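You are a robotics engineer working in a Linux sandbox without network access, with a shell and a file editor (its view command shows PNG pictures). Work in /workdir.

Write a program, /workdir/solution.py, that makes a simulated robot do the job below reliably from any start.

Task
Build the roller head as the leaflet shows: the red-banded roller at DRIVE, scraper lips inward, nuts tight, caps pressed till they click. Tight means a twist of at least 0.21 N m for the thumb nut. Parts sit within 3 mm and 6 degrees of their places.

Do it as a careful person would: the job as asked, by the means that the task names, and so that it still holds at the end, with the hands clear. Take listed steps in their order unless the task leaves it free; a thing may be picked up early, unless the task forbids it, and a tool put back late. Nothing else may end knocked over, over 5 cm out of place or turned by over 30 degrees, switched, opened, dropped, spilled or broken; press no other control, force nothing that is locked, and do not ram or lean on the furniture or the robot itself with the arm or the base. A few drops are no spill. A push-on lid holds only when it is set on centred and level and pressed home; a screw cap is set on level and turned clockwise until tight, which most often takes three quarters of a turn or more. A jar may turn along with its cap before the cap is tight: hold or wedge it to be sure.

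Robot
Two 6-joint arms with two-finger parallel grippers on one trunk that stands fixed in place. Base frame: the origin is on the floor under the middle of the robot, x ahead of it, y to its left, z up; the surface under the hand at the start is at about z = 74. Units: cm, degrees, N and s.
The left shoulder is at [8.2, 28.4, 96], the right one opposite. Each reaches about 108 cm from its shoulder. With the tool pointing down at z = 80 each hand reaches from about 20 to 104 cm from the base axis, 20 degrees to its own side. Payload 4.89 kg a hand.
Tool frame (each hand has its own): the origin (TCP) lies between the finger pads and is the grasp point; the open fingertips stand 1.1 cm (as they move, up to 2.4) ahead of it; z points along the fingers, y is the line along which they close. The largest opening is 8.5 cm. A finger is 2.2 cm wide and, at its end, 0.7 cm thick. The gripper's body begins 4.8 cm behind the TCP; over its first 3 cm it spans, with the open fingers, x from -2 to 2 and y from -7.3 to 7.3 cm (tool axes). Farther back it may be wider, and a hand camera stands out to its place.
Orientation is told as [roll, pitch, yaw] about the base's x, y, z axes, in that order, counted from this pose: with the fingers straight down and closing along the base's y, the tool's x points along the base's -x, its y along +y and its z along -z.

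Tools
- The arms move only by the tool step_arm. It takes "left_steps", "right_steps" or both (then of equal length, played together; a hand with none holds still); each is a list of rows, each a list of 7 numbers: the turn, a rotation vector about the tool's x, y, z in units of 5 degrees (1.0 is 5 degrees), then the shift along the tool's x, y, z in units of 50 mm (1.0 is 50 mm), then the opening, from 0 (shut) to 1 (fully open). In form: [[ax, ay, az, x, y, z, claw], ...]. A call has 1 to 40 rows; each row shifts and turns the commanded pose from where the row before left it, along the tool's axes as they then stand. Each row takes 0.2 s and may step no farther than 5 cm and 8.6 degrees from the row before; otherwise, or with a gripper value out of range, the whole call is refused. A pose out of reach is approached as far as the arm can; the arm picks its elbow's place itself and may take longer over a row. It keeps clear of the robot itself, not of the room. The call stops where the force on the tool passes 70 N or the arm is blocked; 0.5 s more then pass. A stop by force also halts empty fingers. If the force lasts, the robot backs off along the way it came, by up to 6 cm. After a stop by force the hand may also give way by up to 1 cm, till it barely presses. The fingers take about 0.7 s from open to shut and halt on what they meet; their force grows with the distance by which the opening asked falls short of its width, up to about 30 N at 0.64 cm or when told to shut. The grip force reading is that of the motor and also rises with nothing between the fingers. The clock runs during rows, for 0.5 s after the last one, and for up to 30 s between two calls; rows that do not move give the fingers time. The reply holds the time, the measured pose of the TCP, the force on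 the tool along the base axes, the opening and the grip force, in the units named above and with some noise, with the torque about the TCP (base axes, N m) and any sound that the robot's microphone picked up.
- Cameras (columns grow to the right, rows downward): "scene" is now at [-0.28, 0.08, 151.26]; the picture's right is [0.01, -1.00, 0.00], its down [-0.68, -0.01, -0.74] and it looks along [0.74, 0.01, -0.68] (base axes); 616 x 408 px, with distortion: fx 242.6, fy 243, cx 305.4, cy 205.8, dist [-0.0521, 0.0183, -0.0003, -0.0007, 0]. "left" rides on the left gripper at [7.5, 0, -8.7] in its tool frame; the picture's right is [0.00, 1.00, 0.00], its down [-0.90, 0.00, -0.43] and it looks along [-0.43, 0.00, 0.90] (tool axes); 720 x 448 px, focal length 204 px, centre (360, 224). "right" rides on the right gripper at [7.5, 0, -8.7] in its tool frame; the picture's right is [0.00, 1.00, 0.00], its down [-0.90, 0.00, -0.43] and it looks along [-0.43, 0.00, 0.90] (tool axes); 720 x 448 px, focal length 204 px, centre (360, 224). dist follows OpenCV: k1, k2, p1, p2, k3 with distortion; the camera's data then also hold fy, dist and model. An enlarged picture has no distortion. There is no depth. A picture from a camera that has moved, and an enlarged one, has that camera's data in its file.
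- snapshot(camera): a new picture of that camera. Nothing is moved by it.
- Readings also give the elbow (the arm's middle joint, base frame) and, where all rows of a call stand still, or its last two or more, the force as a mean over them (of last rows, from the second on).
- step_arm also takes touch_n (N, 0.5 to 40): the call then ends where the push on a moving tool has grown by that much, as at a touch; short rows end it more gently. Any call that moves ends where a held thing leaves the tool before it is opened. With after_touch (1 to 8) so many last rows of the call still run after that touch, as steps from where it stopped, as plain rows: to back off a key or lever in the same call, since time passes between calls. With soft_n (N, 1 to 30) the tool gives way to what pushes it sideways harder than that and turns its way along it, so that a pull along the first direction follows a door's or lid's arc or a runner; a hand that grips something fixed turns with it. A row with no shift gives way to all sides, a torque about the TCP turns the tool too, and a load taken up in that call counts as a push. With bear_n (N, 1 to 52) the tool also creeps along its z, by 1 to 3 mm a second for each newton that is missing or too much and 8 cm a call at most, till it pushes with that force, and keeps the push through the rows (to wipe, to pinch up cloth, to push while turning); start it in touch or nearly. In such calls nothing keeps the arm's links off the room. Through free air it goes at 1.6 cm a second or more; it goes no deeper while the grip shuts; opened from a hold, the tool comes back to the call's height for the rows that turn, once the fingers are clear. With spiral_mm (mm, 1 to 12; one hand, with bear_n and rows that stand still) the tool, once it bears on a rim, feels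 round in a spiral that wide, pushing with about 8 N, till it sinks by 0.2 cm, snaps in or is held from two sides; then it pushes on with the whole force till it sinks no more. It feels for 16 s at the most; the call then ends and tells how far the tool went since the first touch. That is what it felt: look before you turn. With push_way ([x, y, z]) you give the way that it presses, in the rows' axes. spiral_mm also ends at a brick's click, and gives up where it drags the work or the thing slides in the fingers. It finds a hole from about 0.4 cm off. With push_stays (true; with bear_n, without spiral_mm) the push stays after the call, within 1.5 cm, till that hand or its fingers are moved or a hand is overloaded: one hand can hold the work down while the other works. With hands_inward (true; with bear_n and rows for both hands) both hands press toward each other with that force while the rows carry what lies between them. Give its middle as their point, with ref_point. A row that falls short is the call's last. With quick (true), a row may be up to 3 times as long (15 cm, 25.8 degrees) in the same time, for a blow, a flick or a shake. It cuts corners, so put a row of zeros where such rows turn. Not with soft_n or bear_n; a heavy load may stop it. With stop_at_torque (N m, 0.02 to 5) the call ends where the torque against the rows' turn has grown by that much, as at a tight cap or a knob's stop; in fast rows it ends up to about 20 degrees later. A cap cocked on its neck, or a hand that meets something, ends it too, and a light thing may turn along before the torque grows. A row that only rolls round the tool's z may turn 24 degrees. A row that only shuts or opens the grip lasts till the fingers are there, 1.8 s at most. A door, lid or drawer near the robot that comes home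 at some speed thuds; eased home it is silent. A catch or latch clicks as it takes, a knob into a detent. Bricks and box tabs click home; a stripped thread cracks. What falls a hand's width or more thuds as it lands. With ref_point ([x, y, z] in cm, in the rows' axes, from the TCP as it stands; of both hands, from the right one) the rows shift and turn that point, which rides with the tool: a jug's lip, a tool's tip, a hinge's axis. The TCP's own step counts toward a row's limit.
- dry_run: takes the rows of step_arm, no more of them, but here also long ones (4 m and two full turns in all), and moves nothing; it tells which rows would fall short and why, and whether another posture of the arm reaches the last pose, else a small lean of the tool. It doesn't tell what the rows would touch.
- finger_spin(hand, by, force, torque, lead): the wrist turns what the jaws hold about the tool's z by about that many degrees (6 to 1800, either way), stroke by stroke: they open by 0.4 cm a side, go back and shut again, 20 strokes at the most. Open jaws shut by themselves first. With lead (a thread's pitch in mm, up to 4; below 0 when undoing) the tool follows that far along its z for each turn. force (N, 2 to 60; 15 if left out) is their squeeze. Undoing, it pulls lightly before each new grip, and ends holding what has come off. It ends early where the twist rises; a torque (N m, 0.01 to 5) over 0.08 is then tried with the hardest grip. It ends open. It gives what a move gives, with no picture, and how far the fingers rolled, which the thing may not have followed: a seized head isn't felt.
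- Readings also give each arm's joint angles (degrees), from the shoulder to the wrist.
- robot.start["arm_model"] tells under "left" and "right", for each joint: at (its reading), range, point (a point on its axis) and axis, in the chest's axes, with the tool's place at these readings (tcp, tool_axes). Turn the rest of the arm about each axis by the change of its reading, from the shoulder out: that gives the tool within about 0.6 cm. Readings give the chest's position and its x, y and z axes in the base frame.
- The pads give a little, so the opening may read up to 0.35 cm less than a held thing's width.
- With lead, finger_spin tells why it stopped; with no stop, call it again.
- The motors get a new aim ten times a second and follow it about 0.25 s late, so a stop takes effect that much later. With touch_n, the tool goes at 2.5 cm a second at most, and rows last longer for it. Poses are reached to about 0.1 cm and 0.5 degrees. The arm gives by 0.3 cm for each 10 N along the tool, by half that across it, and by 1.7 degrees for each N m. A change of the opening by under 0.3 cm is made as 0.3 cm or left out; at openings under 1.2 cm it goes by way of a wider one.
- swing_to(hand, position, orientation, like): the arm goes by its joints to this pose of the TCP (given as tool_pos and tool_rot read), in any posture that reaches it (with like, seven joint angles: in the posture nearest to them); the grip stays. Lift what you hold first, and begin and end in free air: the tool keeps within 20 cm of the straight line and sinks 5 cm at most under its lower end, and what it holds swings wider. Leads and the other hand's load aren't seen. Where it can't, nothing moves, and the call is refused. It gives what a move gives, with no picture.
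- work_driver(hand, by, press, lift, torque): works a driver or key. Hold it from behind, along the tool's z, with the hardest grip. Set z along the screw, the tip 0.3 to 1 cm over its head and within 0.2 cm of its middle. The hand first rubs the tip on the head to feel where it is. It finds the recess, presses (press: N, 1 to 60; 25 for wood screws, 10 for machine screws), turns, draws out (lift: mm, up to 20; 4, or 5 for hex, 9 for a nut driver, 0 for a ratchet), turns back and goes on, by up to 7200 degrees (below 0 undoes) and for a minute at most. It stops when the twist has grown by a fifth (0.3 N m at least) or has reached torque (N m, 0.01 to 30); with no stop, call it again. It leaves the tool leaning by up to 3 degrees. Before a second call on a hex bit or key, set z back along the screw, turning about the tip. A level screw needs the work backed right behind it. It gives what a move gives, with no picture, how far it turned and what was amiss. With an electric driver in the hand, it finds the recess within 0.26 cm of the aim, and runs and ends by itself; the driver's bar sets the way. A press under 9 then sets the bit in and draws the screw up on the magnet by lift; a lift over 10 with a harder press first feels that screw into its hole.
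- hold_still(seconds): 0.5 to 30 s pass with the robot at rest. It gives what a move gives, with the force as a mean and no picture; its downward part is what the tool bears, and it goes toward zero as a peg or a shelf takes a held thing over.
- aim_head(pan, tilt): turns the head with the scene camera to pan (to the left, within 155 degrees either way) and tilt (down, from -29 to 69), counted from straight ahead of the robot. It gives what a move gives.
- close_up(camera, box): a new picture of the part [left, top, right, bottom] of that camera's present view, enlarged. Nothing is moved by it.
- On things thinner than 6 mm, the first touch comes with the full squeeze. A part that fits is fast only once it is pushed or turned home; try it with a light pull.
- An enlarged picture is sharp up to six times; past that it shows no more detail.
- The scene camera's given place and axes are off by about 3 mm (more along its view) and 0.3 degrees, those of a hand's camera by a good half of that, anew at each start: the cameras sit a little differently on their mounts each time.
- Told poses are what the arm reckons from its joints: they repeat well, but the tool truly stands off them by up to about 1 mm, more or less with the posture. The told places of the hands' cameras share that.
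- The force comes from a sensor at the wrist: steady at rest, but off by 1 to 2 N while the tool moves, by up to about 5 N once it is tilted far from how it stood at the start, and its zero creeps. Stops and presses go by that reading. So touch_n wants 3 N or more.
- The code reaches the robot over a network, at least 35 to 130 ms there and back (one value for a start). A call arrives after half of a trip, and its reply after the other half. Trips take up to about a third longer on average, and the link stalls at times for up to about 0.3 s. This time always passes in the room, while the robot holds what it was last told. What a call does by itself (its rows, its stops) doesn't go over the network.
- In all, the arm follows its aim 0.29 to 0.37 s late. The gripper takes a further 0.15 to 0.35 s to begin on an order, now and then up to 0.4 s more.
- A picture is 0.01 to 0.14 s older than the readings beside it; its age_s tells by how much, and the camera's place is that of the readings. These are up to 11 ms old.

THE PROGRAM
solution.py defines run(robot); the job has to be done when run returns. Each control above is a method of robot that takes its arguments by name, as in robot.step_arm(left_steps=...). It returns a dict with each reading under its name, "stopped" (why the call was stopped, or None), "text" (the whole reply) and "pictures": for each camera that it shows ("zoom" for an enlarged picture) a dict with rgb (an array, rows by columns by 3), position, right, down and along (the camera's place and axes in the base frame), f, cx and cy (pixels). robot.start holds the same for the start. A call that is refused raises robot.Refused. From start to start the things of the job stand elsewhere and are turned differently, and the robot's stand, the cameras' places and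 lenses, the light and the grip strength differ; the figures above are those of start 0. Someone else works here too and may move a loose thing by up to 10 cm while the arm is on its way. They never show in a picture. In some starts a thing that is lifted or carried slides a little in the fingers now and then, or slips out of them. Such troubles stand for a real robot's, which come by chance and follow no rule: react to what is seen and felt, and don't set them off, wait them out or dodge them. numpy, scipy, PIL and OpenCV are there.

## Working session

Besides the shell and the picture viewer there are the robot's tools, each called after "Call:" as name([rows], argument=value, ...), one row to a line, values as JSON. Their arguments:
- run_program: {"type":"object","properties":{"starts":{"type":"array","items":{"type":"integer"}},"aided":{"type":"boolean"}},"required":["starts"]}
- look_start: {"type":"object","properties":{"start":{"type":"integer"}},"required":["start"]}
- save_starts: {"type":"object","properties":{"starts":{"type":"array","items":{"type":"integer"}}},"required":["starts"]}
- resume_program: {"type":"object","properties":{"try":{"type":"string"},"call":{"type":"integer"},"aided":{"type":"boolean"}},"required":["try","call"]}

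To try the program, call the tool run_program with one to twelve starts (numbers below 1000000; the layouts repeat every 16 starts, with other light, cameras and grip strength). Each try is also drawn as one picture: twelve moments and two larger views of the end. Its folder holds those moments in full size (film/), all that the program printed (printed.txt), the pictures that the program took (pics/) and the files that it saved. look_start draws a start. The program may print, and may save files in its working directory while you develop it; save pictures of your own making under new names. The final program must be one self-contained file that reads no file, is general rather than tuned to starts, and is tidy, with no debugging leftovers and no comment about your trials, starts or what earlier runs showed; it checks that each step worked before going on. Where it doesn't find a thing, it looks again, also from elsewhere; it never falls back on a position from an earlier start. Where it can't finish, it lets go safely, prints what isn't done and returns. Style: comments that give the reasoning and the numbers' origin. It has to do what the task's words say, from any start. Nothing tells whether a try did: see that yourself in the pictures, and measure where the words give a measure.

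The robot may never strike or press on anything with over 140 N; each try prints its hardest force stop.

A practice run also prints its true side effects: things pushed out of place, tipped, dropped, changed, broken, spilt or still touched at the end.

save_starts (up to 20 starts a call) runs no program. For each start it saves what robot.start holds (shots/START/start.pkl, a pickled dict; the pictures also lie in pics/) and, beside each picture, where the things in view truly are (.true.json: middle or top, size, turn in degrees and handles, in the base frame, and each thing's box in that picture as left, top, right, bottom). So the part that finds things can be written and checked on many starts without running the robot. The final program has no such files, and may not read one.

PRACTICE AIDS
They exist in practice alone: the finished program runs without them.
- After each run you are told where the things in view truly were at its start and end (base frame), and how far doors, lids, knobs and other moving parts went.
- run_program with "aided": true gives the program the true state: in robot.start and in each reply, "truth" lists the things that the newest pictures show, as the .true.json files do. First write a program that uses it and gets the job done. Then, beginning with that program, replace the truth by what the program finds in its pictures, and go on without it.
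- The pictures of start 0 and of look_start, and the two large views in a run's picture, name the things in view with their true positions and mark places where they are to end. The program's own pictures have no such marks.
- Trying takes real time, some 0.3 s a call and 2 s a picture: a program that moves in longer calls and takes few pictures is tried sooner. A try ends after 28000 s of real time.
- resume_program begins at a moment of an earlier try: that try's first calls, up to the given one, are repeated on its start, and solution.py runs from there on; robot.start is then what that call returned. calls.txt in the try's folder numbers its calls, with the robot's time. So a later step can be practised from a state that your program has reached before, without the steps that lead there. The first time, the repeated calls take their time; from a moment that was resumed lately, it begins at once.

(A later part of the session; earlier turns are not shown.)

```bash
cd /workdir; cat src/h_arm.py src/i_head.py src/k_eyes.py
```

```text
# ---------------------------------------------------------------------------
# Moving an arm
# ---------------------------------------------------------------------------

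def tool_pose(reply, hand):
    pose = shift(reply[f"{hand}_tool_pos"])
    pose[:3, :3] = Rotation.from_euler("xyz", reply[f"{hand}_tool_rot"], degrees=True).as_matrix()
    return pose @ DOWN


class Link:
    """The robot, the newest readings that it gave, and all that it has heard."""

    def __init__(self, robot):
        self.robot, self.reply, self.sounds = robot, dict(robot.start), []

    def call(self, control, **arguments):
        try:
            reply = getattr(self.robot, control)(**arguments)
        except self.robot.Refused as refusal:
            raise Trouble(f"the robot refused a call ({refusal})") from refusal
        self.sounds += re.findall(r"[a-z]+", str(reply.get("heard", "")))
        if "heard" in reply: LOG("  HEARD", reply["heard"])  # DEV
        if "t" in reply:  # pictures come without readings
            self.reply = reply
        return reply


class Arm:
    """One arm with its gripper and camera.

    Rows count from the commanded pose, so that is kept in aim.  load is the thing in the
    fingers, grasp its pose in the tool's axes, and origin where it was taken from.
    """

    GRAIN = np.repeat([0.1, 0.5], 3)  # the motors take their aim in such steps (cm, degrees)

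    def __init__(self, link, hand, bench):
        self.link, self.hand, self.bench = link, hand, bench
        self.linkage = Linkage(hand, link.robot.start)
        self.aim, self.claw = self.pose, FULL_OPENING
        self.load = self.grasp = self.origin = None
        self.lens = LENS
        # Beside the robot and short of the table, where the head camera sees past the arm.
        self.rest = placed(DOWN, [42, 56 * self.linkage.side, bench.height + 30])

    @property
    def pose(self):
        return tool_pose(self.link.reply, self.hand)

    @property
    def opening(self):
        return self.link.reply[f"{self.hand}_opening"]

    @property
    def force(self):
        """In the base's axes; the mean, if the last call ended on still rows."""
        return np.array(self.link.reply.get(f"{self.hand}_mean force") or self.link.reply[f"{self.hand}_contact_force"])

    @property
    def torque(self):
        return np.array(self.link.reply[f"{self.hand}_ft_torque"])

    def rows(self, poses):
        """Rows that lead through some poses, and the aim before and after each.

        The robot takes shifts to 0.1 mm, so each row starts where the rounded ones truly lead.
        """
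        rows, way = [], [self.aim]
        for goal in poses:
            for pose in between(way[-1], goal, 4.9, 8.4):
                step = inverse(way[-1]) @ pose
                vector, offset = turn_vector(step).round(1), step[:3, 3].round(2)
                rows.append(np.r_[vector / 5, offset / 5, self.claw / FULL_OPENING].tolist())
                way.append(way[-1] @ placed(turn(vector), offset))
        return rows, way

    def follow(self, poses, **options):
        """Goes through these poses, one a row; False if the robot stopped short."""
        rows, aims = self.rows(poses)
        for first in range(0, len(rows), 40):
            way = aims[first:first + 41]
            reply = self.link.call("step_arm", **{f"{self.hand}_steps": rows[first:first + 40]}, **options)
            self.aim = way[-1]
            if reply["stopped"] and "the row's line" in reply["stopped"]:  # a touch: the aim stays on the way
                self.aim = min((pose for pair in zip(way, way[1:]) for pose in between(*pair, 0.03, 0.15)),
                               key=lambda pose: np.linalg.norm(difference(pose, self.pose) / self.GRAIN))
            elif reply["stopped"] or "bear_n" in options or "soft_n" in options:
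                self.aim = self.pose
            if self.load:
                self.load.pose = self.pose @ self.grasp
                self.check_load(reply["stopped"] or "")
            if reply["stopped"]:
                if "as much as was asked" not in reply["stopped"]: LOG("  STOP", reply["stopped"])  # DEV
                return False
        return True

    def check_load(self, stop):
        if "left the tool" in stop:
            self.wait(4)  # the fingers close if it is really gone
        elif self.opening < 0.25:
            thing, self.load = self.load, None
            thing.held = thing.inspected = False
            thing.pose = shift((self.bench.floor(thing.kind, thing.middle) - thing.hull()[:, 2].min()) * Z) @ thing.pose
            raise Dropped(f"the {thing.kind.name} slipped out of the fingers")

    def line(self, goal, step=4.5, swing=8.0, **options):
        return self.follow(between(self.aim, goal, step, swing), **options)

    def settle(self, goal):
        """Goes to a nearby pose in free air, as closely as the motors' steps allow."""
        for _ in range(3):
            self.follow(between(self.aim, goal) + [goal] * 3)
            error = difference(self.pose, goal)
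            LOG("      settle", error * [10, 10, 10, 1, 1, 1])
            error[abs(error) < 0.62 * self.GRAIN] = 0
            if not error.any():
                return
            self.aim = nudged(self.aim, error)
        self.follow([goal] * 3)

    def wait(self, rows=2):
        self.follow([self.aim] * rows)

    def open_to(self, opening):
        self.claw = float(np.clip(opening, 0, FULL_OPENING))
        self.wait(1)

    def spread(self, opening):
        """Sets the empty fingers for the next task, higher up if they lack the room here."""
        opening = round(min(opening, FULL_OPENING), 1)
        if abs(opening - self.claw) < 0.1:
            return
        for rise in (0, 4, 8, 14):
            pose = self.raised(self.aim, rise)
            if pose is not None and self.gaps([pose], opening).min() > 0.8:
                if rise:
                    self.travel(pose)
                break
        self.open_to(opening)

    def take(self, thing):
        self.load, self.grasp, self.origin = thing, inverse(self.pose) @ thing.pose, thing.pose
        thing.held = True

    @property
    def hold(self):
        return Hold(self.load.kind, inverse(self.grasp), self.opening)

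    def withdraw(self, hold):
        """Lets go, and draws the fingers back the way they point."""
        if self.load:
            self.load.held, self.load = False, None
        self.open_to(hold.opening)
        back = self.aim @ shift(0, 0, -hold.standoff)
        self.follow(between(self.aim, back, 1.0) + [back] * 3)

    def escape(self):
        """Goes gently upward, away from whatever went wrong below."""
        if not self.load and self.claw < self.opening - 0.3:  # shut on something that is not to come along
            self.open_to(self.opening + 2 * SPARE)
        higher = self.raised(self.aim, 8)
        if higher is not None and self.room([self.aim])[0] < 2.5:
            self.line(higher, 0.5, touch_n=20)

    def reaches(self, poses):
        return self.linkage.usable(self.linkage.joints(poses))

    def gaps(self, poses, openings=None, without=()):
        """The bench's gaps to this arm and its load at each pose, with an opening for each."""
        poses = np.asarray(poses)
        openings = np.broadcast_to(round(self.opening, 1) if openings is None else openings, len(poses))
        balls = [carried(poses, np.array([hand_balls(opening) for opening in openings])),
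                 arm_balls(self.linkage, np.nan_to_num(self.linkage.joints(poses)))]
        if self.load and self.load not in without:
            balls.append(carried(poses @ self.grasp, points_as_balls(self.load.kind.skin)))
        return self.bench.gaps(np.concatenate(balls, 1), [*without, self.load])

    def room(self, poses):
        """The least gap at each pose, with the fingers and the load as they are."""
        return self.gaps(poses).min(0)

    def raised(self, pose, rise):
        """That pose higher up, drawn toward the shoulder as far as the reach demands."""
        inward = unit((self.linkage.base - pose[:3, 3]) * [1, 1, 0])
        poses = np.array([shift(rise * Z + draw * inward) @ pose for draw in np.arange(0, 16, 0.5)])
        usable = self.reaches(poses)
        return poses[usable.argmax()] if usable.any() else None

    def sweep(self, a, b):
        """Poses from a to b as the joints turn evenly, which never leaves their range."""
        ends = self.linkage.joints([a, b])
        count = 1
        while True:
            poses = list(self.linkage.frames(np.linspace(*ends, count + 1))[0][1:-1]) + [b]
            worst = max(max(distance / 4.5, angle / 8) for distance, angle in map(gap, [a] + poses, poses))
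            if worst <= 1:
                return poses
            count = max(count + 1, int(count * worst))

    def route(self, goal):
        """The lowest way up, across and down that keeps 3 cm off everything between its ends."""
        if not self.reaches(goal):
            raise Trouble("a pose is out of reach")
        ends, rises = np.array([self.aim, goal]), (0, 3, 6, 10, 15, 21)
        rooms = self.room(ends) - 0.3

        def spare(way):
            """The room beyond what is wanted, which is less near a tight end."""
            poses = filled(way)
            away = np.linalg.norm(poses[:, None, :3, 3] - ends[:, :3, 3], axis=-1)
            return min(0, (self.room(poses) - np.minimum((rooms + 0.2 * away).min(1), 3.0)).min())

        @functools.lru_cache(maxsize=None)
        def climb(end, rise):
            """The roomiest way up from an end: straight, or after a step aside."""
            best = (-np.inf, None)
            for far, way in [(0, Z), *itertools.product((1.5, 6), circle(8))]:
                foot = shift(far * way) @ ends[end]
                # The arm lags behind its aim; a still row at each corner keeps it from cutting it.
                poses = [foot, foot] if far else []
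                poses += [self.raised(foot, height) for height in rises if 0 < height <= rise]
                if all(pose is not None and self.reaches(pose) for pose in poses):
                    poses = [ends[end], *poses, *poses[-1:]]
                    best = max(best, (spare(poses), poses), key=lambda pair: pair[0])
                if best[0] == 0:
                    break
            return best

        best = (-np.inf, None)
        for heights in sorted(itertools.product(rises, rises), key=sum):
            (first, up), (last, down) = map(climb, (0, 1), heights)
            if min(first, last) > best[0] + 0.05 and np.isfinite(self.linkage.joints(up[-1])).all():
                across = self.sweep(up[-1], down[-1])
                way = up[1:] + across + down[-2::-1]
                best = max(best, (min(first, spare(up[-1:] + across), last), way), key=lambda pair: pair[0])
            if best[0] == 0:
                break
        if best[1] is None or self.room(filled(best[1])).min() < min(0.4, *rooms):
            raise Trouble("no free way for the arm")
        return best[1]

    def travel(self, goal):
        """Goes to a pose round everything known, feeling its way where it is tight."""
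        poses = self.route(goal) + [goal] * 2
        tight = [self.room(filled(pair)).min() < 0.8 for pair in zip([self.aim] + poses, poses)]
        for careful, stretch in itertools.groupby(zip(tight, poses), key=lambda pair: pair[0]):
            if not self.follow([pose for _, pose in stretch], **{"touch_n": 12} if careful else {}):
                raise Trouble("the arm was stopped on its way")

    @property
    def parked(self):
        return gap(self.aim, self.rest)[0] < 1

    def park(self):
        if not self.parked:
            self.travel(self.rest)

    def view(self, pose):
        """The whole field of the hand camera with the tool at a pose."""
        base = self.link.robot.start["pictures"][self.hand]
        return View(base["rgb"], pose @ self.lens, base["f"], (base["cx"], base["cy"]),
                    [(finger_shape(round(self.opening, 1)), pose @ SIDEWAYS)])

    def look(self, points, margin=1.0):
        """A close-up from the hand camera of these points and margin cm round them."""
        whole = self.view(self.pose)
        pixels = np.clip(whole.project(points), 0, whole.size)
        span = np.ptp(pixels, axis=0) + 2 * margin * whole.scale(np.mean(points, 0))
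        half = whole.size / 2 * np.clip((span / whole.size).max(), 1 / 6, 1)
        middle = np.clip((pixels.min(0) + pixels.max(0)) / 2, half, whole.size - half)
        box = np.r_[middle - half, middle + half].tolist()
        picture = self.link.call("close_up", camera=self.hand, box=box)["pictures"]["zoom"]
        return View(picture["rgb"], whole.pose, picture["f"],
                    (picture["cx"] - 0.5, picture["cy"] - 0.5), whole.blockers)


class Head:
    """The head camera.  It sees the whole table, but places things only to about 1 cm."""

    FOCAL = 1400.0  # about six times the widest lens, the most that is still sharp

    def __init__(self, link):
        self.link, self.error = link, np.eye(4)
        link.call("aim_head", pan=0.0, tilt=42.0)
        self.picture = link.call("snapshot", camera="scene")["pictures"]["scene"]
        self.told = np.eye(4)
        self.told[:3] = np.array([self.picture[key] for key in ("right", "down", "along", "position")]).T

    def look(self, points):
        """One sharp picture of these points, put together from close-ups."""
        whole, size = self.picture, np.array(self.picture["rgb"].shape[1::-1])
        pose = self.error @ self.told
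        pixels = View(whole["rgb"], pose, self.FOCAL, (0, 0)).project(points)
        low, span = np.floor(pixels.min(0)), np.ptp(pixels, axis=0).astype(int)
        counts = np.ceil(span / (0.9 * size)).astype(int)
        matrix = np.array([[whole["f"], 0, whole["cx"]], [0, whole.get("fy", whole["f"]), whole["cy"]],
                           [0, 0, 1]])
        canvas, cover = np.zeros((*span[::-1], 3), np.float32), np.zeros(span[::-1], np.float32)
        gains = []
        for cell in itertools.product(*map(range, counts)):
            middle = low + span * (np.array(cell) + 0.5) / counts
            rays = np.c_[(middle + [[-0.5], [0.5]] * size) / self.FOCAL, [1, 1]]
            box = cv2.projectPoints(rays, np.zeros(3), np.zeros(3), matrix, whole.get("dist"))[0][:, 0]
            box += np.maximum(-box[0], 0) - np.maximum(box[1] - size, 0)
            tile = self.link.call("close_up", camera="scene", box=box.ravel().tolist())["pictures"]["zoom"]
            zoom = self.FOCAL / tile["f"]
            warp = np.c_[zoom * np.eye(2), -low - zoom * (np.array([tile["cx"], tile["cy"]]) - 0.5)]
            rgb = cv2.warpAffine(tile["rgb"].astype(np.float32), warp, span, borderMode=cv2.BORDER_REPLICATE)
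            weight = cv2.warpAffine(np.outer(*map(np.hanning, tile["rgb"].shape[:2])).astype(np.float32), warp, span)
            # Each close-up has its own exposure: match it to what it overlaps.
            both = (weight > 1e-4) & (cover > 1e-4) & (rgb[..., 1] > 50) & (rgb[..., 1] < 210)
            gains.append(np.median(canvas[both][:, 1] / cover[both] / rgb[both][:, 1]) if both.any() else 1)
            canvas += rgb * (gains[-1] * weight)[..., None]
            cover += weight
        return View(canvas / np.maximum(cover, 1e-12)[..., None] / np.mean(gains), pose, self.FOCAL, -low)



class Eyes:
    """Decides where to look, and keeps the bench true to what the cameras show."""

    # Corners of all that can lie within the arms' reach, low at the front and tall at the back.
    SPAN = [(x, y, z) for x, z in ((54, TABLE), (114, TABLE + 19)) for y in (-68, 68)]

    def __init__(self, link, bench, arms):
        self.bench, self.arms, self.head = bench, arms, Head(link)
        self.calibrated = False

    def make_way(self, arm=None):
        """Only one arm is ever over the table, so the two cannot meet."""
        for other in self.arms:
            if other is not arm:
                other.park()

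    def survey(self):
        """Looks over the whole table from the head."""
        self.make_way()
        bench, finder = self.bench, Finder(self.head.look(self.SPAN), self.bench)
        if bench.outline is None:
            bench.outline = finder.table_outline()
            finder.search_mats()
        if bench.all(FRAME):
            finder.review_frame()
        for kind in (LEAFLET, FRAME):
            finder.search(kind)
        finder.update(near=False)

    def calibrate(self):
        """Finds how each hand camera sits on its mount, from four sides of the frame."""
        bench, frame = self.bench, self.bench.frame
        from_head, views = frame.pose, []
        for arm in self.arms:
            self.make_way(arm)
            out = unit((frame.middle - arm.linkage.base) * [1, 1, 0])
            rows, misses, reference = [], [], frame.pose
            for roll, tilt in ((-150, 0), (-50, 15), (50, 0), (150, 15)):
                facing = turn(Z, bearing(out)) @ turn(Y, -tilt) @ turn(Z, roll) @ DOWN
                pose = arm.raised(placed(facing, frame.pose[:3, 3] - 8 * out), 24)
                if pose is None:
                    continue
                arm.travel(pose)
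                views.append(arm.look(frame.hull()))
                fit = self.measure(frame, views[-1:], 0.3 if len(views) > 1 else 1.0, stiffness(1, 2))
                if fit.score < 0.4:
                    raise Trouble("the frame is not where the head saw it")
                bench.move_frame(fit.pose)
                # A camera that truly sits off by some change shows the frame off by its opposite.
                axes, lever = views[-1].pose[:3, :3], np.radians(fit.pose[:3, 3] - views[-1].eye)
                effect = np.block([[axes, np.cross(axes.T, lever).T], [0 * axes, axes]])
                rows.append(np.c_[-effect, np.eye(6)])
                misses.append(difference(fit.pose, reference))
            # The mounts are good to 0.15 cm (more along the view) and 0.2 degrees, and the frame stands on the table.
            belief = np.diag(1 / np.r_[0.15, 0.15, 0.35, [0.2] * 3, 3, 3, 0.08, 0.05, 0.05, 3] ** 2)
            level = placed(turn(Z, bearing(reference[:3, 0])), [*reference[:2, 3], bench.height])
            pull, noise = belief @ np.r_[np.zeros(6), difference(level, reference)], stiffness(0.015, 0.05)
            change = np.linalg.solve(belief + sum(row.T @ noise @ row for row in rows),
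                                     pull + sum(row.T @ noise @ miss for row, miss in zip(rows, misses)))
            LOG("lens", change, "residual", np.abs([miss - row @ change for row, miss in zip(rows, misses)]).max(0))
            arm.lens = arm.lens @ nudged(np.eye(4), change[:6])
            bench.move_frame(nudged(reference, change[6:]))
        frame.inspected = self.calibrated = True
        # What the head got wrong about the frame, it got wrong about everything.
        error = shift((frame.pose - from_head)[:3, 3] * [1, 1, 0])
        self.head.error = error @ self.head.error
        for thing in bench.things:
            if not thing.inspected:
                thing.pose = error @ thing.pose
        self.read_labels(views)

    def follow_frame(self, attempt):
        """Measures the frame anew from near, after it has been pushed."""
        bench = self.bench
        arm = self.approach(apply(bench.frame.pose, 4 * circle(8) + (STUD_TOP + 3) * Z), bench.standing, attempt)
        fit = self.measure(bench.assembly(), [arm.look(bench.frame.hull(), 2)], 1.0,
                           stiffness([1, 1, 0.03], [0.05, 0.05, 2]), bench.standing)
        if fit.score < 0.4:
            raise Trouble("the frame is not where the head saw it")
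        bench.move_frame(fit.pose)
        bench.frame.inspected = True

    def read_labels(self, views):
        """Turns the frame's x toward DRIVE, the one word on its base that is printed in red."""
        frame, redness = self.bench.frame, {}
        patch = np.array([(x, y, 0) for x in np.arange(-1.6, 1.6, 0.05) for y in np.arange(-0.7, 0.7, 0.05)])
        for end, side in itertools.product((1, -1), repeat=2):
            points = apply(frame.pose, patch + [end * AXLE, side * 3.3, BASE_TOP])
            tones = [np.log(sample(view.rgb, view.project(points)) + 6.0) @ [1, -1, 0]
                     for view in views if view.shows(points).all()]
            redness[end, side] = np.median([np.quantile(tone, 0.95) - np.median(tone) for tone in tones] or 0)
        LOG("labels", redness)
        if max(redness, key=redness.get)[0] < 0:
            frame.pose = frame.pose @ turn(Z, 180)

    def viewpoints(self, points, without=()):
        """(arm, pose) pairs from which a hand camera sees these points, the handiest first."""
        middle, found = points.mean(0), []
        distance = 11 + points[:, 2].max() - middle[2]
        blockers = [thing for thing in self.bench.things if thing not in without and thing.kind not in FIXTURES
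                    and np.linalg.norm(thing.middle - middle) < 18]
        angles = np.array(list(itertools.product((0, 15, 30, 45), (0, 90, -90, 155, -155), (0, 5))))
        for arm in self.arms:
            out = shift(middle) @ turn(Z, bearing(middle - arm.linkage.base))
            poses = np.array([out @ turn(Y, -tilt) @ turn(Z, roll) @ DOWN @ shift(0, 0, -distance - more)
                              for tilt, roll, more in angles])
            costs = abs(angles) @ [1 / 25, 1 / 150, 1 / 5] + 1.5 * arm.parked
            usable = arm.reaches(poses)
            for pose, cost, room in zip(poses[usable], costs[usable], arm.gaps(poses[usable], FULL_OPENING).min(0) if usable.any() else ()):
                eye, hidden = (pose @ arm.lens)[:3, 3], np.zeros(len(points), bool)
                for thing in blockers:
                    back = inverse(thing.pose)
                    hidden |= thing.kind.shape.hides(apply(back, points), apply(back, eye))
                if room > 1.5:
                    found.append((cost + 8 * hidden.mean(), arm, pose))
        return [(arm, pose) for _, arm, pose in sorted(found, key=lambda entry: entry[0])]

    def peephole(self, arm, hover, points):
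        """A pose near hover from which the camera sees these points past the fingers and their load."""
        offsets = np.array([Z * 0, *(far * way + Z for far in (2.5, 5, 7.5) for way in circle(8))])
        poses, merits = np.array([shift(offset) @ hover for offset in offsets]), []
        for pose, offset in zip(poses, offsets):
            view = arm.view(pose)
            view.blockers.append((arm.load.kind.shape, pose @ arm.grasp))
            merits.append(view.shows(points, 30).mean() - 0.03 * np.linalg.norm(offset))
        usable = arm.reaches(poses) & (arm.room(poses) > 1.0)
        return poses[np.where(usable, merits, -1).argmax()]

    def glance(self, arm, point):
        """Checks and looks for loose parts round a point, from where the hand is."""
        Finder(arm.look(point[None], 11), self.bench).update(near=True)

    def measure(self, thing, views, slack, belief, without=()):
        """Fits one thing in close-ups, leaving out what others hide."""
        others = [(other.kind.shape, other.pose) for other in self.bench.things
                  if other not in (thing, *without) and other.kind not in FIXTURES
                  and np.linalg.norm(other.middle - thing.middle) < other.kind.radius + thing.kind.radius + 8]
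        views = [View(view.rgb, view.pose, view.focal, view.centre, view.blockers + others) for view in views]
        # A wide pull can draw a thing that has not moved onto the wrong edges, so a narrow one competes.
        fit = max((Fit(thing.kind.shape, thing.pose, views, pull, belief) for pull in (0.05, slack)),
                  key=lambda fit: fit.score)
        LOG(f"    measure {thing.kind.name} score {fit.score:.2f} share {fit.share:.2f} mm/deg", difference(fit.pose, thing.pose) * [10, 10, 10, 1, 1, 1])
        return fit

    def approach(self, points, without=(), attempt=0):
        """Brings a hand camera over some points, from another side at each attempt; gives its arm."""
        chosen = []
        for arm, pose in self.viewpoints(points, without):
            if all(gap(pose, other)[1] > 60 for _, other in chosen):
                chosen.append((arm, pose))
        if not chosen:
            raise Trouble("a place cannot be looked at from near")
        arm, pose = chosen[attempt % len(chosen)]
        self.make_way(arm)
        arm.spread(FULL_OPENING)
        arm.travel(pose)
        return arm

    def inspect(self, points, without=(), attempt=0):
        self.glance(self.approach(points, without, attempt), points.mean(0))

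    def hunt(self, kind):
        """Searches with the hand cameras: behind all that is tall, round the frame, then everywhere."""
        bench, eye = self.bench, (self.head.error @ self.head.told)[:3, 3]
        tops = [thing.middle for thing in bench.things
                if thing.kind not in FIXTURES and not thing.built and np.ptp(thing.hull()[:, 2]) > 4]
        places = [eye + (top - eye) * (eye[2] - bench.height) / (eye[2] - top[2]) for top in tops]
        for frame in bench.all(FRAME):
            places += list(apply(frame.pose, [(x, y, 0) for x in (-7, 7) for y in (-7, 7)]))
        places += [np.array([x, y, bench.height]) for x in (68, 85, 102) for y in range(-50, 51, 20)]
        for place in places:
            if self.at_hand(kind):
                return
            if bench.inside(place) > 0:
                with contextlib.suppress(Trouble):
                    self.inspect(place + 3 * circle(8) + 1.5 * Z)

    def at_hand(self, kind):
        return [thing for thing in self.bench.all(kind) if not thing.built]

    def find(self, kind):
        """The unused things of a kind; if none is known, they are looked for from far and near."""
        if not self.at_hand(kind):
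            self.survey()
            self.hunt(kind)
        if not self.at_hand(kind):
            raise Missing(f"no {kind.name} is to be seen")
        return self.at_hand(kind)
```

```bash
cd /workdir; cat src/l_plan.py src/m_seats.py
```

```text
# ---------------------------------------------------------------------------
# Choosing a grasp that works at both ends of a move
# ---------------------------------------------------------------------------

SPARE = 0.55  # how far each finger stands off a part before it shuts and after it opens


class Hold:
    """The tool's pose in a part's axes, with the width that it grips.

    The fingers come and go along the tool's z, and are clear of the part standoff cm back.
    """

    def __init__(self, kind, pose, width, cost=0.0):
        self.pose, self.width, self.cost = pose, width, cost
        self.opening = round(width + 2 * SPARE, 1)
        body = apply(inverse(pose), kind.skin)
        nearest = body[abs(body[:, 0]) < PAD + 1.5, 2].min()
        self.standoff = np.clip(fingertip(width) - nearest + 1.5, 3.5, 9.0)


def holds_on(kind, width, band, spots, facings=(np.eye(4),), cost=0.0, beside=(0,)):
    """Holds on two sides of a part, width apart, that it offers in a band of heights.

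    The closing line runs near one of the spots, and the tool leans about it, which is how
    an arm gains reach.  beside tells where the pads are touched, left and right of a spot.
    """
    holds, tip, height = [], fingertip(width), band[1] - band[0]
    lines = np.array([[(x, y, z) for z in np.linspace(*band, 41)] for x in beside for y in (width / 2, -width / 2)])
    aside, depth = np.array(list(itertools.product(
        (0, 0.4, -0.4, 0.75, -0.75), (*np.arange(-0.3, 0.75, 0.1), 1.0, 1.4, 2.0)))).T
    slides = np.array([shift(x, 0, z - tip) for x, z in zip(aside, depth)])
    tips = np.array([(x, y, tip, 0) for x in (-PAD, PAD) for y in (-width / 2, width / 2)])
    shut, spread = hand_balls(round(width + 0.4, 1)), hand_balls(round(width + 2 * SPARE, 1))
    coming = np.concatenate([spread - [0, 0, back, 0] for back in (1.5, 3, 5, 7)])
    either_end = kind.same[:, 2, 2].min() < 0
    for spot, facing, lean in itertools.product(spots, facings, range(-90, 91, 10) if either_end else range(-180, 180, 10)):
        upright, base = shift(*spot[:2], 0) @ turn(Z, bearing(facing[:3, 0])), shift(spot) @ facing @ turn(Y, lean) @ DOWN
        x, _, z = np.moveaxis(apply(inverse(base) @ upright, lines) - slides[:, None, None, :3, 3], -1, 0)
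        # How much of the shortest line of contact is on the pads; more than their width is no gain.
        covered = ((abs(x) < PAD - 0.1) & (z < tip - 0.03) & (z > tip - 3.6)).mean(2).min(1) * height / min(height, 2 * PAD)
        costs = cost + 8 * np.maximum(0.85 - covered, 0) ** 2 + 0.6 * abs(aside) + 0.3 * np.maximum(0.7 - depth, 0)
        # A dearer hold is worth keeping only if its tips stay farther from some floor.
        poses, shallowest = base @ slides, np.full(3, np.inf)
        reaches = (carried(inverse(upright) @ poses, tips)[..., :3] * np.sign((inverse(upright) @ base)[:3, 2].round(3))).max(1)
        for index in np.argsort(costs):
            if covered[index] > 0.27 and (reaches[index] < shallowest - 0.07).any():
                balls = carried(poses[index, None], np.concatenate([shut, coming]))[0]
                if (kind.shape.distance(balls[:, :3]) - balls[:, 3] > np.where(balls[:, 3] > 0, 0.4, 0.1)).all():
                    holds.append(Hold(kind, poses[index], width, costs[index]))
                    shallowest = np.minimum(shallowest, reaches[index])
    return holds


@functools.lru_cache(maxsize=None)
def holds_of(kind):
    """All holds of a kind, but for those that its symmetry gives."""
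    if kind in ROLLERS:
        return (holds_on(kind, 1.2, (10.6, SQUARE_FOOT), [11.6 * Z])
                + holds_on(kind, 5.0, (1.7, 10.5), [z * Z for z in (6.5, 8.0, 9.3)], cost=1.0))
    if kind is SCRAPER:
        return (holds_on(kind, 2.0, (0, 9.6), [z * Z for z in (6.0, 8.2)], spins(360, 180))
                + holds_on(kind, 3.76, (0, 9.6), [(0.88, 0, 8.6)], [turn(Z, 90), turn(Z, -90)], 3.0))
    if kind is PLATE:  # a skew grip bites on two opposite edges; it serves only to gain reach
        spots = [(x, 0, 0.5) for x in (0, 2.6, -2.6, 7.3, -7.3)]
        return [hold for skew in (0, 8, -8, 12, -12, 15, -15) for hold in holds_on(
            kind, 5.4, (0, 1.0), spots, [turn(X, skew)], abs(skew) / 2, (-0.3, 0.3))]
    if kind is GEAR:  # best with each pad on two teeth, so that it cannot rock
        return (holds_on(kind, 5.75, (0, 1.0), [0.5 * Z], [turn(Z, TOOTH / 2) @ spin for spin in spins(90, TOOTH)],
                         beside=(-0.55, 0.55))
                + holds_on(kind, 5.8, (0, 1.0), [0.5 * Z], spins(90, TOOTH), 3.0))
    if kind is SPROCKET:
        return holds_on(kind, 2.4, (0.4, 1.35), [0.9 * Z], spins(90, 15))
    if kind is BUSH:
        return holds_on(kind, 2.6, (1.0, 1.8), [1.4 * Z])
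    if kind is NUT:
        return holds_on(kind, 2.8, (0.5, 1.5), [1.0 * Z])
    return holds_on(kind, 1.8, (0, 1.2), [0.6 * Z])


def crowding(gaps):
    """What it costs to pass so near some things (the first axis); infinite at a touch."""
    return np.where(gaps > 0.07, (0.25 / (np.maximum(gaps, 0) + 0.15)) ** 2, np.inf).sum(0)


class Berth:
    """One end of a move: an arm at a part's pose, which the part leaves or joins from rise cm above.

    There is a row for each hold, and a column for each of the part's symmetries and each height
    from which it may be let drop if the fingers lack room.  twists are turns about the upright
    that must stay possible there.  strain is what the posture costs.
    The neighbours take far longer to reckon with: bounds counts in only the fingertips,
    and best() the whole hand and arm.
    """

    STEEPEST = 62  # the tool's lean from upright at which the wrist nears the table

    def __init__(self, arm, thing, holds, pose, rise, drops=(0,), twists=(), grace=0.0):
        kind, self.without, self.grace = thing.kind, [thing], grace
        self.arm, self.holds, self.pose, self.rise = arm, holds, pose, rise
        self.drops = np.repeat(drops, len(kind.same))
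        self.twists = [turn_about(pose[:3, 3], Z, twist) for twist in twists]
        self.tools = np.tile(pose @ kind.same, (len(drops), 1, 1)) @ np.array([hold.pose for hold in holds])[:, None]
        self.tools[..., 2, 3] += self.drops
        self.strain = np.full(self.tools.shape[:2], np.inf)
        lean = np.degrees(np.arccos(np.clip(-self.tools[..., 2, 2], -1, 1)))
        index = np.nonzero(lean < self.STEEPEST)
        tools, backs = self.tools[index], np.array([hold.standoff for hold in holds])[index[0]]
        joints = arm.linkage.joints([tools, self.backed(tools, backs), self.lifted(tools, rise - self.drops[index[1]]),
                                     *(twist @ tools for twist in self.twists)])
        # Near a limit there would be no room left to correct the aim.
        limits = 3 * (ramp(joints[..., 2], 42, 14) ** 2 + ramp(abs(joints[..., 5]), 140, 171) ** 2
                      + ramp(abs(joints[..., 4] - 90), 45, 68) ** 2).max(0)
        # Weight beside the grip pries a part round between the pads.
        lever = np.linalg.norm((self.backed(tools, -1.5)[:, :3, 3] - apply(pose, kind.middle))[:, :2], axis=1)
        costs = limits + (lean[index] / 30) ** 2 + (lever / 3) ** 2 + abs(joints[0, :, 5]) / 600
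        costs += 25 * ramp(lever, 3.5, 5) * (kind in ROLLERS)  # too heavy to be held out by its shaft
        costs += (self.drops[index[1]] > 0) * (3 + self.drops[index[1]])
        self.strain[index] = np.where(arm.linkage.usable(joints).all(0), costs, np.inf)

    @staticmethod
    def backed(tools, backs):
        tools = tools.copy()
        tools[..., :3, 3] -= np.asarray(backs)[..., None] * tools[..., :3, 2]
        return tools

    @staticmethod
    def lifted(tools, rises):
        tools = tools.copy()
        tools[..., 2, 3] += rises
        return tools

    def bounds(self):
        bounds, widths = self.strain.copy(), np.array([round(hold.width, 1) for hold in self.holds])
        for width in np.unique(widths):
            index = np.isfinite(bounds) & (widths == width)[:, None]
            tips = hand_balls(width)[hand_balls(width)[:, 2] == fingertip(width)]
            if index.any():
                bounds[index] += crowding(self.arm.bench.gaps(carried(self.tools[index], tips), self.without) + self.grace)
        return bounds

    def best(self, index, limit=np.inf):
        """The least cost under limit with which a hold can be used here, and the column for it."""
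        hold, best, order = self.holds[index], (np.inf, None), np.argsort(self.bounds[index])
        for some in (order[:2], order[2:7], order[7:]):
            some = some[self.bounds[index, some] < min(limit, best[0])]
            if not len(some):
                break
            tools = self.tools[index, some]
            path = [self.backed(tools, back) for back in np.linspace(0, hold.standoff, 4)]
            path += [self.lifted(tools, share * (self.rise - self.drops[some])) for share in (0, 0.5, 1)]
            path += [twist @ tools for twist in self.twists]
            openings = np.repeat([hold.opening] * 4 + [round(hold.width, 1)] * 3 + [hold.opening] * len(self.twists), len(some))
            gaps = self.arm.gaps(np.concatenate(path), openings, without=self.without)
            costs = self.strain[index, some] + crowding(gaps.reshape(len(gaps), len(path), -1).min(1) + self.grace)
            if costs.min() < best[0]:
                best = costs.min(), some[costs.argmin()]
        return best


class Move:
    """The cheapest hold with which one arm takes a part from one berth to another."""

    def __init__(self, start, end, extra=0.0, seat=None):
        self.start, self.end, self.seat = start, end, seat
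        self.arm, self.thing = start.arm, start.without[0]
        self.costs = extra + np.array([hold.cost for hold in start.holds])
        self.least = (self.costs + start.strain.min(1) + end.strain.min(1)).min()
        self.cost, self.hold, self.pick = np.inf, None, None

    def solve(self, limit=np.inf):
        if self.least >= limit:
            return self.cost
        starts = self.start.bounds.min(1)
        bounds = self.costs + starts + self.end.bounds.min(1)
        for index in np.argsort(bounds):
            limit = min(limit, self.cost - 0.1)
            if bounds[index] >= limit:
                break
            there, _ = self.end.best(index, limit - self.costs[index] - starts[index])
            here, column = self.start.best(index, limit - self.costs[index] - there) if there < limit else (np.inf, None)
            if self.costs[index] + there + here < self.cost:
                self.cost, self.hold = self.costs[index] + there + here, self.start.holds[index]
                self.pick = self.start.tools[index, column]
        return self.cost


def cheapest(moves, limit=np.inf):
    best = None
    for move in sorted(moves, key=lambda move: move.least):
        if move.solve(limit) < limit:
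            best, limit = move, move.cost
    return best


class Planner:
    """Finds the next move that brings a part to its seat, or nearer to being put there."""

    LIFT = 3.0  # frees a part from the mats' rings and pegs
    DETOUR = 6.0  # the cost of setting a part down on the way and taking it anew

    def __init__(self, bench, arms):
        self.bench, self.arms = bench, arms

    def berths(self, thing, pose, rise=LIFT, drops=(0,), twists=()):
        return [Berth(arm, thing, holds_of(thing.kind), pose, rise, drops, twists) for arm in self.arms]

    def free_places(self, thing, rest):
        """Poses on level ground well clear of all else: near each arm, and between them."""
        bench, kind = self.bench, thing.kind
        pose = rest @ shift(-kind.middle)
        hull = apply(pose, kind.hull)
        ends, poses = np.array([hull.min(0) - 1, hull.max(0) + 1]), []
        for spot in itertools.product(np.arange(62, 96, 2.5), np.arange(-50, 51, 2.5), [0]):
            floors = [bench.floor(BUSH, end) for end in ends + spot]  # a bush rests on no rails
            if floors[0] == floors[1] and min(map(bench.inside, ends + spot)) > 3:
                poses.append(shift(spot + (floors[0] - hull[:, 2].min()) * Z) @ pose)
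        # From 3 cm over the footprint nothing is nearer than the floor, if the place is free.
        footprint = np.unique(np.round(apply(pose, kind.skin)[:, :2]), axis=0)
        balls = np.array([[*pose[:2, 3], pose[2, 3] + 3, 0] for pose in np.array(poses) @ inverse(pose) @ shift(hull[:, 2].min() * Z)])
        poses = np.array(poses)[bench.gaps(balls[:, None] + np.pad(footprint, ((0, 0), (0, 2))), [thing]).min(0) > 2.6]
        left, right = (np.linalg.norm(poses[:, :3, 3] - arm.linkage.base, axis=1) for arm in self.arms)
        measures = (np.maximum(left, right), left + 0.5 * right, right + 0.5 * left, left, right) if len(poses) else ()
        return poses[sorted({far.argmin() for far in measures})]

    def landing(self, arm, places, seat=None, drops=None):
        """Among (pose, cost) pairs, the best pose for the load as it is held, and its drop onto it."""
        thing, best = arm.load, (np.inf, None, None)
        terms = (seat.rise, seat.drops, seat.twists) if seat else (self.LIFT, drops or self.drops(thing.kind), ())
        for pose, extra in places:
            berth = Berth(arm, thing, [arm.hold], pose, *terms, grace=0.15)
            cost, column = berth.best(0, best[0] - extra)
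            if cost + extra < best[0]:
                drop = berth.drops[column]
                best = cost + extra, shift(-drop * Z) @ berth.tools[0, column] @ arm.grasp, drop
        if best[1] is None:
            raise Trouble(f"the {thing.kind.name} sits badly in the fingers")
        return best[1:]

    @staticmethod
    def drops(kind):
        """From how high a part may be let go onto level ground."""
        return 0, 1.0 if kind is PLATE else 0.4

    def refuges(self, arm):
        """Where a load can be got rid of: whence it came, upright or lying elsewhere, or just anyhow."""
        thing = arm.load
        rests = [(spin @ rest, cost) for spin in spins(360, 45)
                 for rest, cost in ((np.eye(4), 2 + self.wobble(thing.kind)), (turn(Y, 90) @ turn(Z, 90), 6))]
        rests += [(placed(spin @ DOWN @ arm.grasp, 0), 30) for spin in spins(360, 90)]
        return [(arm.origin, 0)] + [(pose, cost) for rest, cost in rests for pose in self.free_places(thing, rest)]

    @staticmethod
    def wobble(kind):
        """The cost of standing a part up; a roller would balance on a foot 1 cm wide."""
        return 6.0 * (kind in ROLLERS)

    def pressing(self, thing, point, opening, rise):
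        """An arm and a tool pose that put the lowest edge of the fingertips on a point."""
        best = (np.inf, None)
        for arm, lean, aside in itertools.product(self.arms, range(0, 41, 5), (0, 30, -30, 60, -60, 90, -90)):
            facing = turn(Z, bearing(point - arm.linkage.base) + aside) @ turn(Y, -lean) @ DOWN
            tool = shift(point) @ facing @ shift(-PAD * (lean > 0), 0, -fingertip(opening))
            way = np.array([shift(height * Z) @ tool for height in (0, rise)])
            if arm.reaches(way).all():
                cost = lean / 10 + abs(aside) / 90 + 1.5 * arm.parked + crowding(arm.gaps(way, opening, [thing]).min(1))
                best = min(best, (cost, (arm, tool)), key=lambda pair: pair[0])
        if best[1] is None:
            raise Trouble(f"no way to press on the {thing.kind.name}")
        return best[1]

    def stroke(self, nut, seat):
        """The arm and hold that turn a nut farthest at a time, and the bearings that they pass."""
        bearings, best = np.arange(360, -360, -8), (-np.inf, None)
        for arm, hold in itertools.product(self.arms, holds_of(NUT)):
            lean = angle_between(hold.pose[:3, 2], -Z)
            merit = -3 * lean - 100 * hold.cost - 20 * arm.parked
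            if lean > 45 or merit + 240 < best[0]:
                continue
            tools = shift(seat.pose()[:3, 3]) @ np.array(spins(-360, -8)) @ hold.pose
            high = shift(seat.depth * Z) @ tools
            joints = arm.linkage.joints([tools, high, Berth.backed(high, hold.standoff)])
            free = (arm.linkage.usable(joints) & (joints[..., 2] > 22)).all(0)
            if free.any():
                free[free] = arm.gaps(tools[free], hold.opening, [nut]).min(0) > 0.25
            for is_free, run in itertools.groupby(zip(np.tile(free, 2), bearings), key=lambda pair: pair[0]):
                run = [angle for _, angle in run][:31]
                if is_free and len(run) > 4 and merit + run[0] - run[-1] > best[0]:
                    best = merit + run[0] - run[-1], (arm, hold, np.array(run))
        if best[1] is None:
            raise Trouble("no room to turn the nut")
        return best[1]

    def next_move(self, things, seats):
        # Parts near the frame go first: they get harder to reach as it is built up.
        apart = [np.linalg.norm(thing.middle - self.bench.frame.middle) / 5 for thing in things]
        starts = {thing: self.berths(thing, thing.pose) for thing in things}
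        ends = {(thing, seat): self.berths(thing, seat.pose(), seat.rise, seat.drops, seat.twists) for thing in things for seat in seats}
        extra = dict(zip(things, np.minimum(apart - min(apart), 4)))
        best = cheapest([Move(*pair, extra[thing], seat) for thing, seat in ends for pair in zip(starts[thing], ends[thing, seat])])
        limit = (best.cost if best else 80) - self.DETOUR
        for thing in things if limit > 4 else ():
            detour, cost = self.detour(thing, starts[thing], [end for seat in seats for end in ends[thing, seat]], limit - extra[thing])
            if detour:
                best, limit = detour, cost + extra[thing]
        if not best:
            raise Trouble(f"no way to take the {things[0].kind.name}")
        return best

    def detour(self, thing, starts, ends, limit):
        """The first leg of the cheapest way by a free place, and the cost of the whole way."""
        kind, best, ways = thing.kind, None, []
        rests = spins({PLATE: 180, SCRAPER: 360}.get(kind, 30), 30)
        if thing.tilt > 45:  # it may have to be laid down once more, pointing another way
            rests += [spin @ turn(Y, 90) @ turn(Z, 90) for spin in spins(360, 45)]
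        for rest in rests:
            upright = rest[2, 2] > 0.5
            wobbly = upright * self.wobble(kind)
            for pose in self.free_places(thing, rest):
                stops = self.berths(thing, pose, drops=self.drops(kind))
                legs = [[Move(*pair, wobbly) for pair in zip(starts, stops)],
                        [Move(*pair) for pair in zip(itertools.cycle(self.berths(thing, pose)), ends)]]
                # A stop that leads to no seat may still bring the part nearer to upright.
                blind = 30 + 10 * (not upright) if thing.tilt > (45 if upright else 135) else np.inf
                ways.append((min(move.least for move in legs[0]) + min(blind, *(move.least for move in legs[1])), blind, legs))
        for least, blind, legs in sorted(ways, key=lambda way: way[0]):
            first = least < limit - 1 and cheapest(legs[0], limit)
            if first:
                second = cheapest(legs[1], limit - first.cost)
                cost = first.cost + (second.cost if second else blind)
                if cost < limit:
                    best, limit = first, cost
        return best, limit


# ---------------------------------------------------------------------------
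# The leaflet
# ---------------------------------------------------------------------------

class Seat:
    """Where a part belongs: its underside at x and z in the frame, entered from above top."""

    HOVER = 1.2

    def __init__(self, bench, kind, x, z, top, yaw=0.0):
        self.bench, self.kind, self.x, self.z, self.yaw = bench, kind, x, z, yaw
        self.depth, self.rise = top - z, top - z + self.HOVER
        self.drops = {SCRAPER: (0, 2.6), PLATE: (0, 1.0), RED_CAP: (0, 0.6), GREEN_CAP: (0, 0.6)}.get(kind, (0,))  # these slide down by themselves
        self.twists = {NUT: (-32, -64), GEAR: (-12, 12)}.get(kind, ())  # to start the thread, or to mesh
        self.part, self.clicked, self.done = None, False, False

    @property
    def name(self):
        return f"{self.kind.name}" + (f" at the {'DRIVE' if self.x > 0 else 'IDLE'} end" if self.x else "")

    @property
    def shaft(self):
        """The roller whose upper end this part goes onto, if any."""
        if abs(self.x) == AXLE and self.z >= SHOULDER:
            return self.bench.all(DRIVE if self.x > 0 else IDLE)[0]
        return None

    def pose(self):
        frame = self.bench.frame.pose
        if self.shaft:
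            return self.shaft.pose @ shift(0, 0, self.z - ROLLER_FOOT)
        return frame @ shift(self.x, 0, self.z) @ turn(Z, self.yaw)


def leaflet(bench):
    """The leaflet's steps 2 to 10, each a list of seats that may be filled in any order."""
    seat = functools.partial(Seat, bench)
    rollers = {AXLE: DRIVE, -AXLE: IDLE}
    pins = {x: ROLLER_FOOT + kind.hull[:, 2].max() for x, kind in rollers.items()}
    squares = ROLLER_FOOT + SQUARE_FOOT
    return [[seat(BUSH, x, BASE_TOP - 1, BASE_TOP) for x in rollers],
            [seat(kind, x, ROLLER_FOOT, BASE_TOP + 0.8) for x, kind in rollers.items()],
            [seat(SCRAPER, x, BASE_TOP, STUD_TOP, yaw) for x, yaw in ((POST, 180), (-POST, 0))],
            [seat(PLATE, 0, SHOULDER, pins[AXLE])],
            [seat(BUSH, x, SHOULDER, pins[x]) for x in rollers],
            [seat(NUT, x, PLATE_TOP, STUD_TOP) for x in (POST, -POST)],
            # The drive shaft's square is the longer, which leaves room to turn its gear into mesh.
            [seat(GEAR, -AXLE, squares, pins[-AXLE])],
            [seat(GEAR, AXLE, squares, pins[AXLE])],
            [seat(SPROCKET, AXLE, squares + 1.4, pins[AXLE])],
            [seat(RED_CAP, AXLE, pins[AXLE] - 1, pins[AXLE])],
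            [seat(GREEN_CAP, -AXLE, pins[-AXLE] - 1, pins[-AXLE])]]
```

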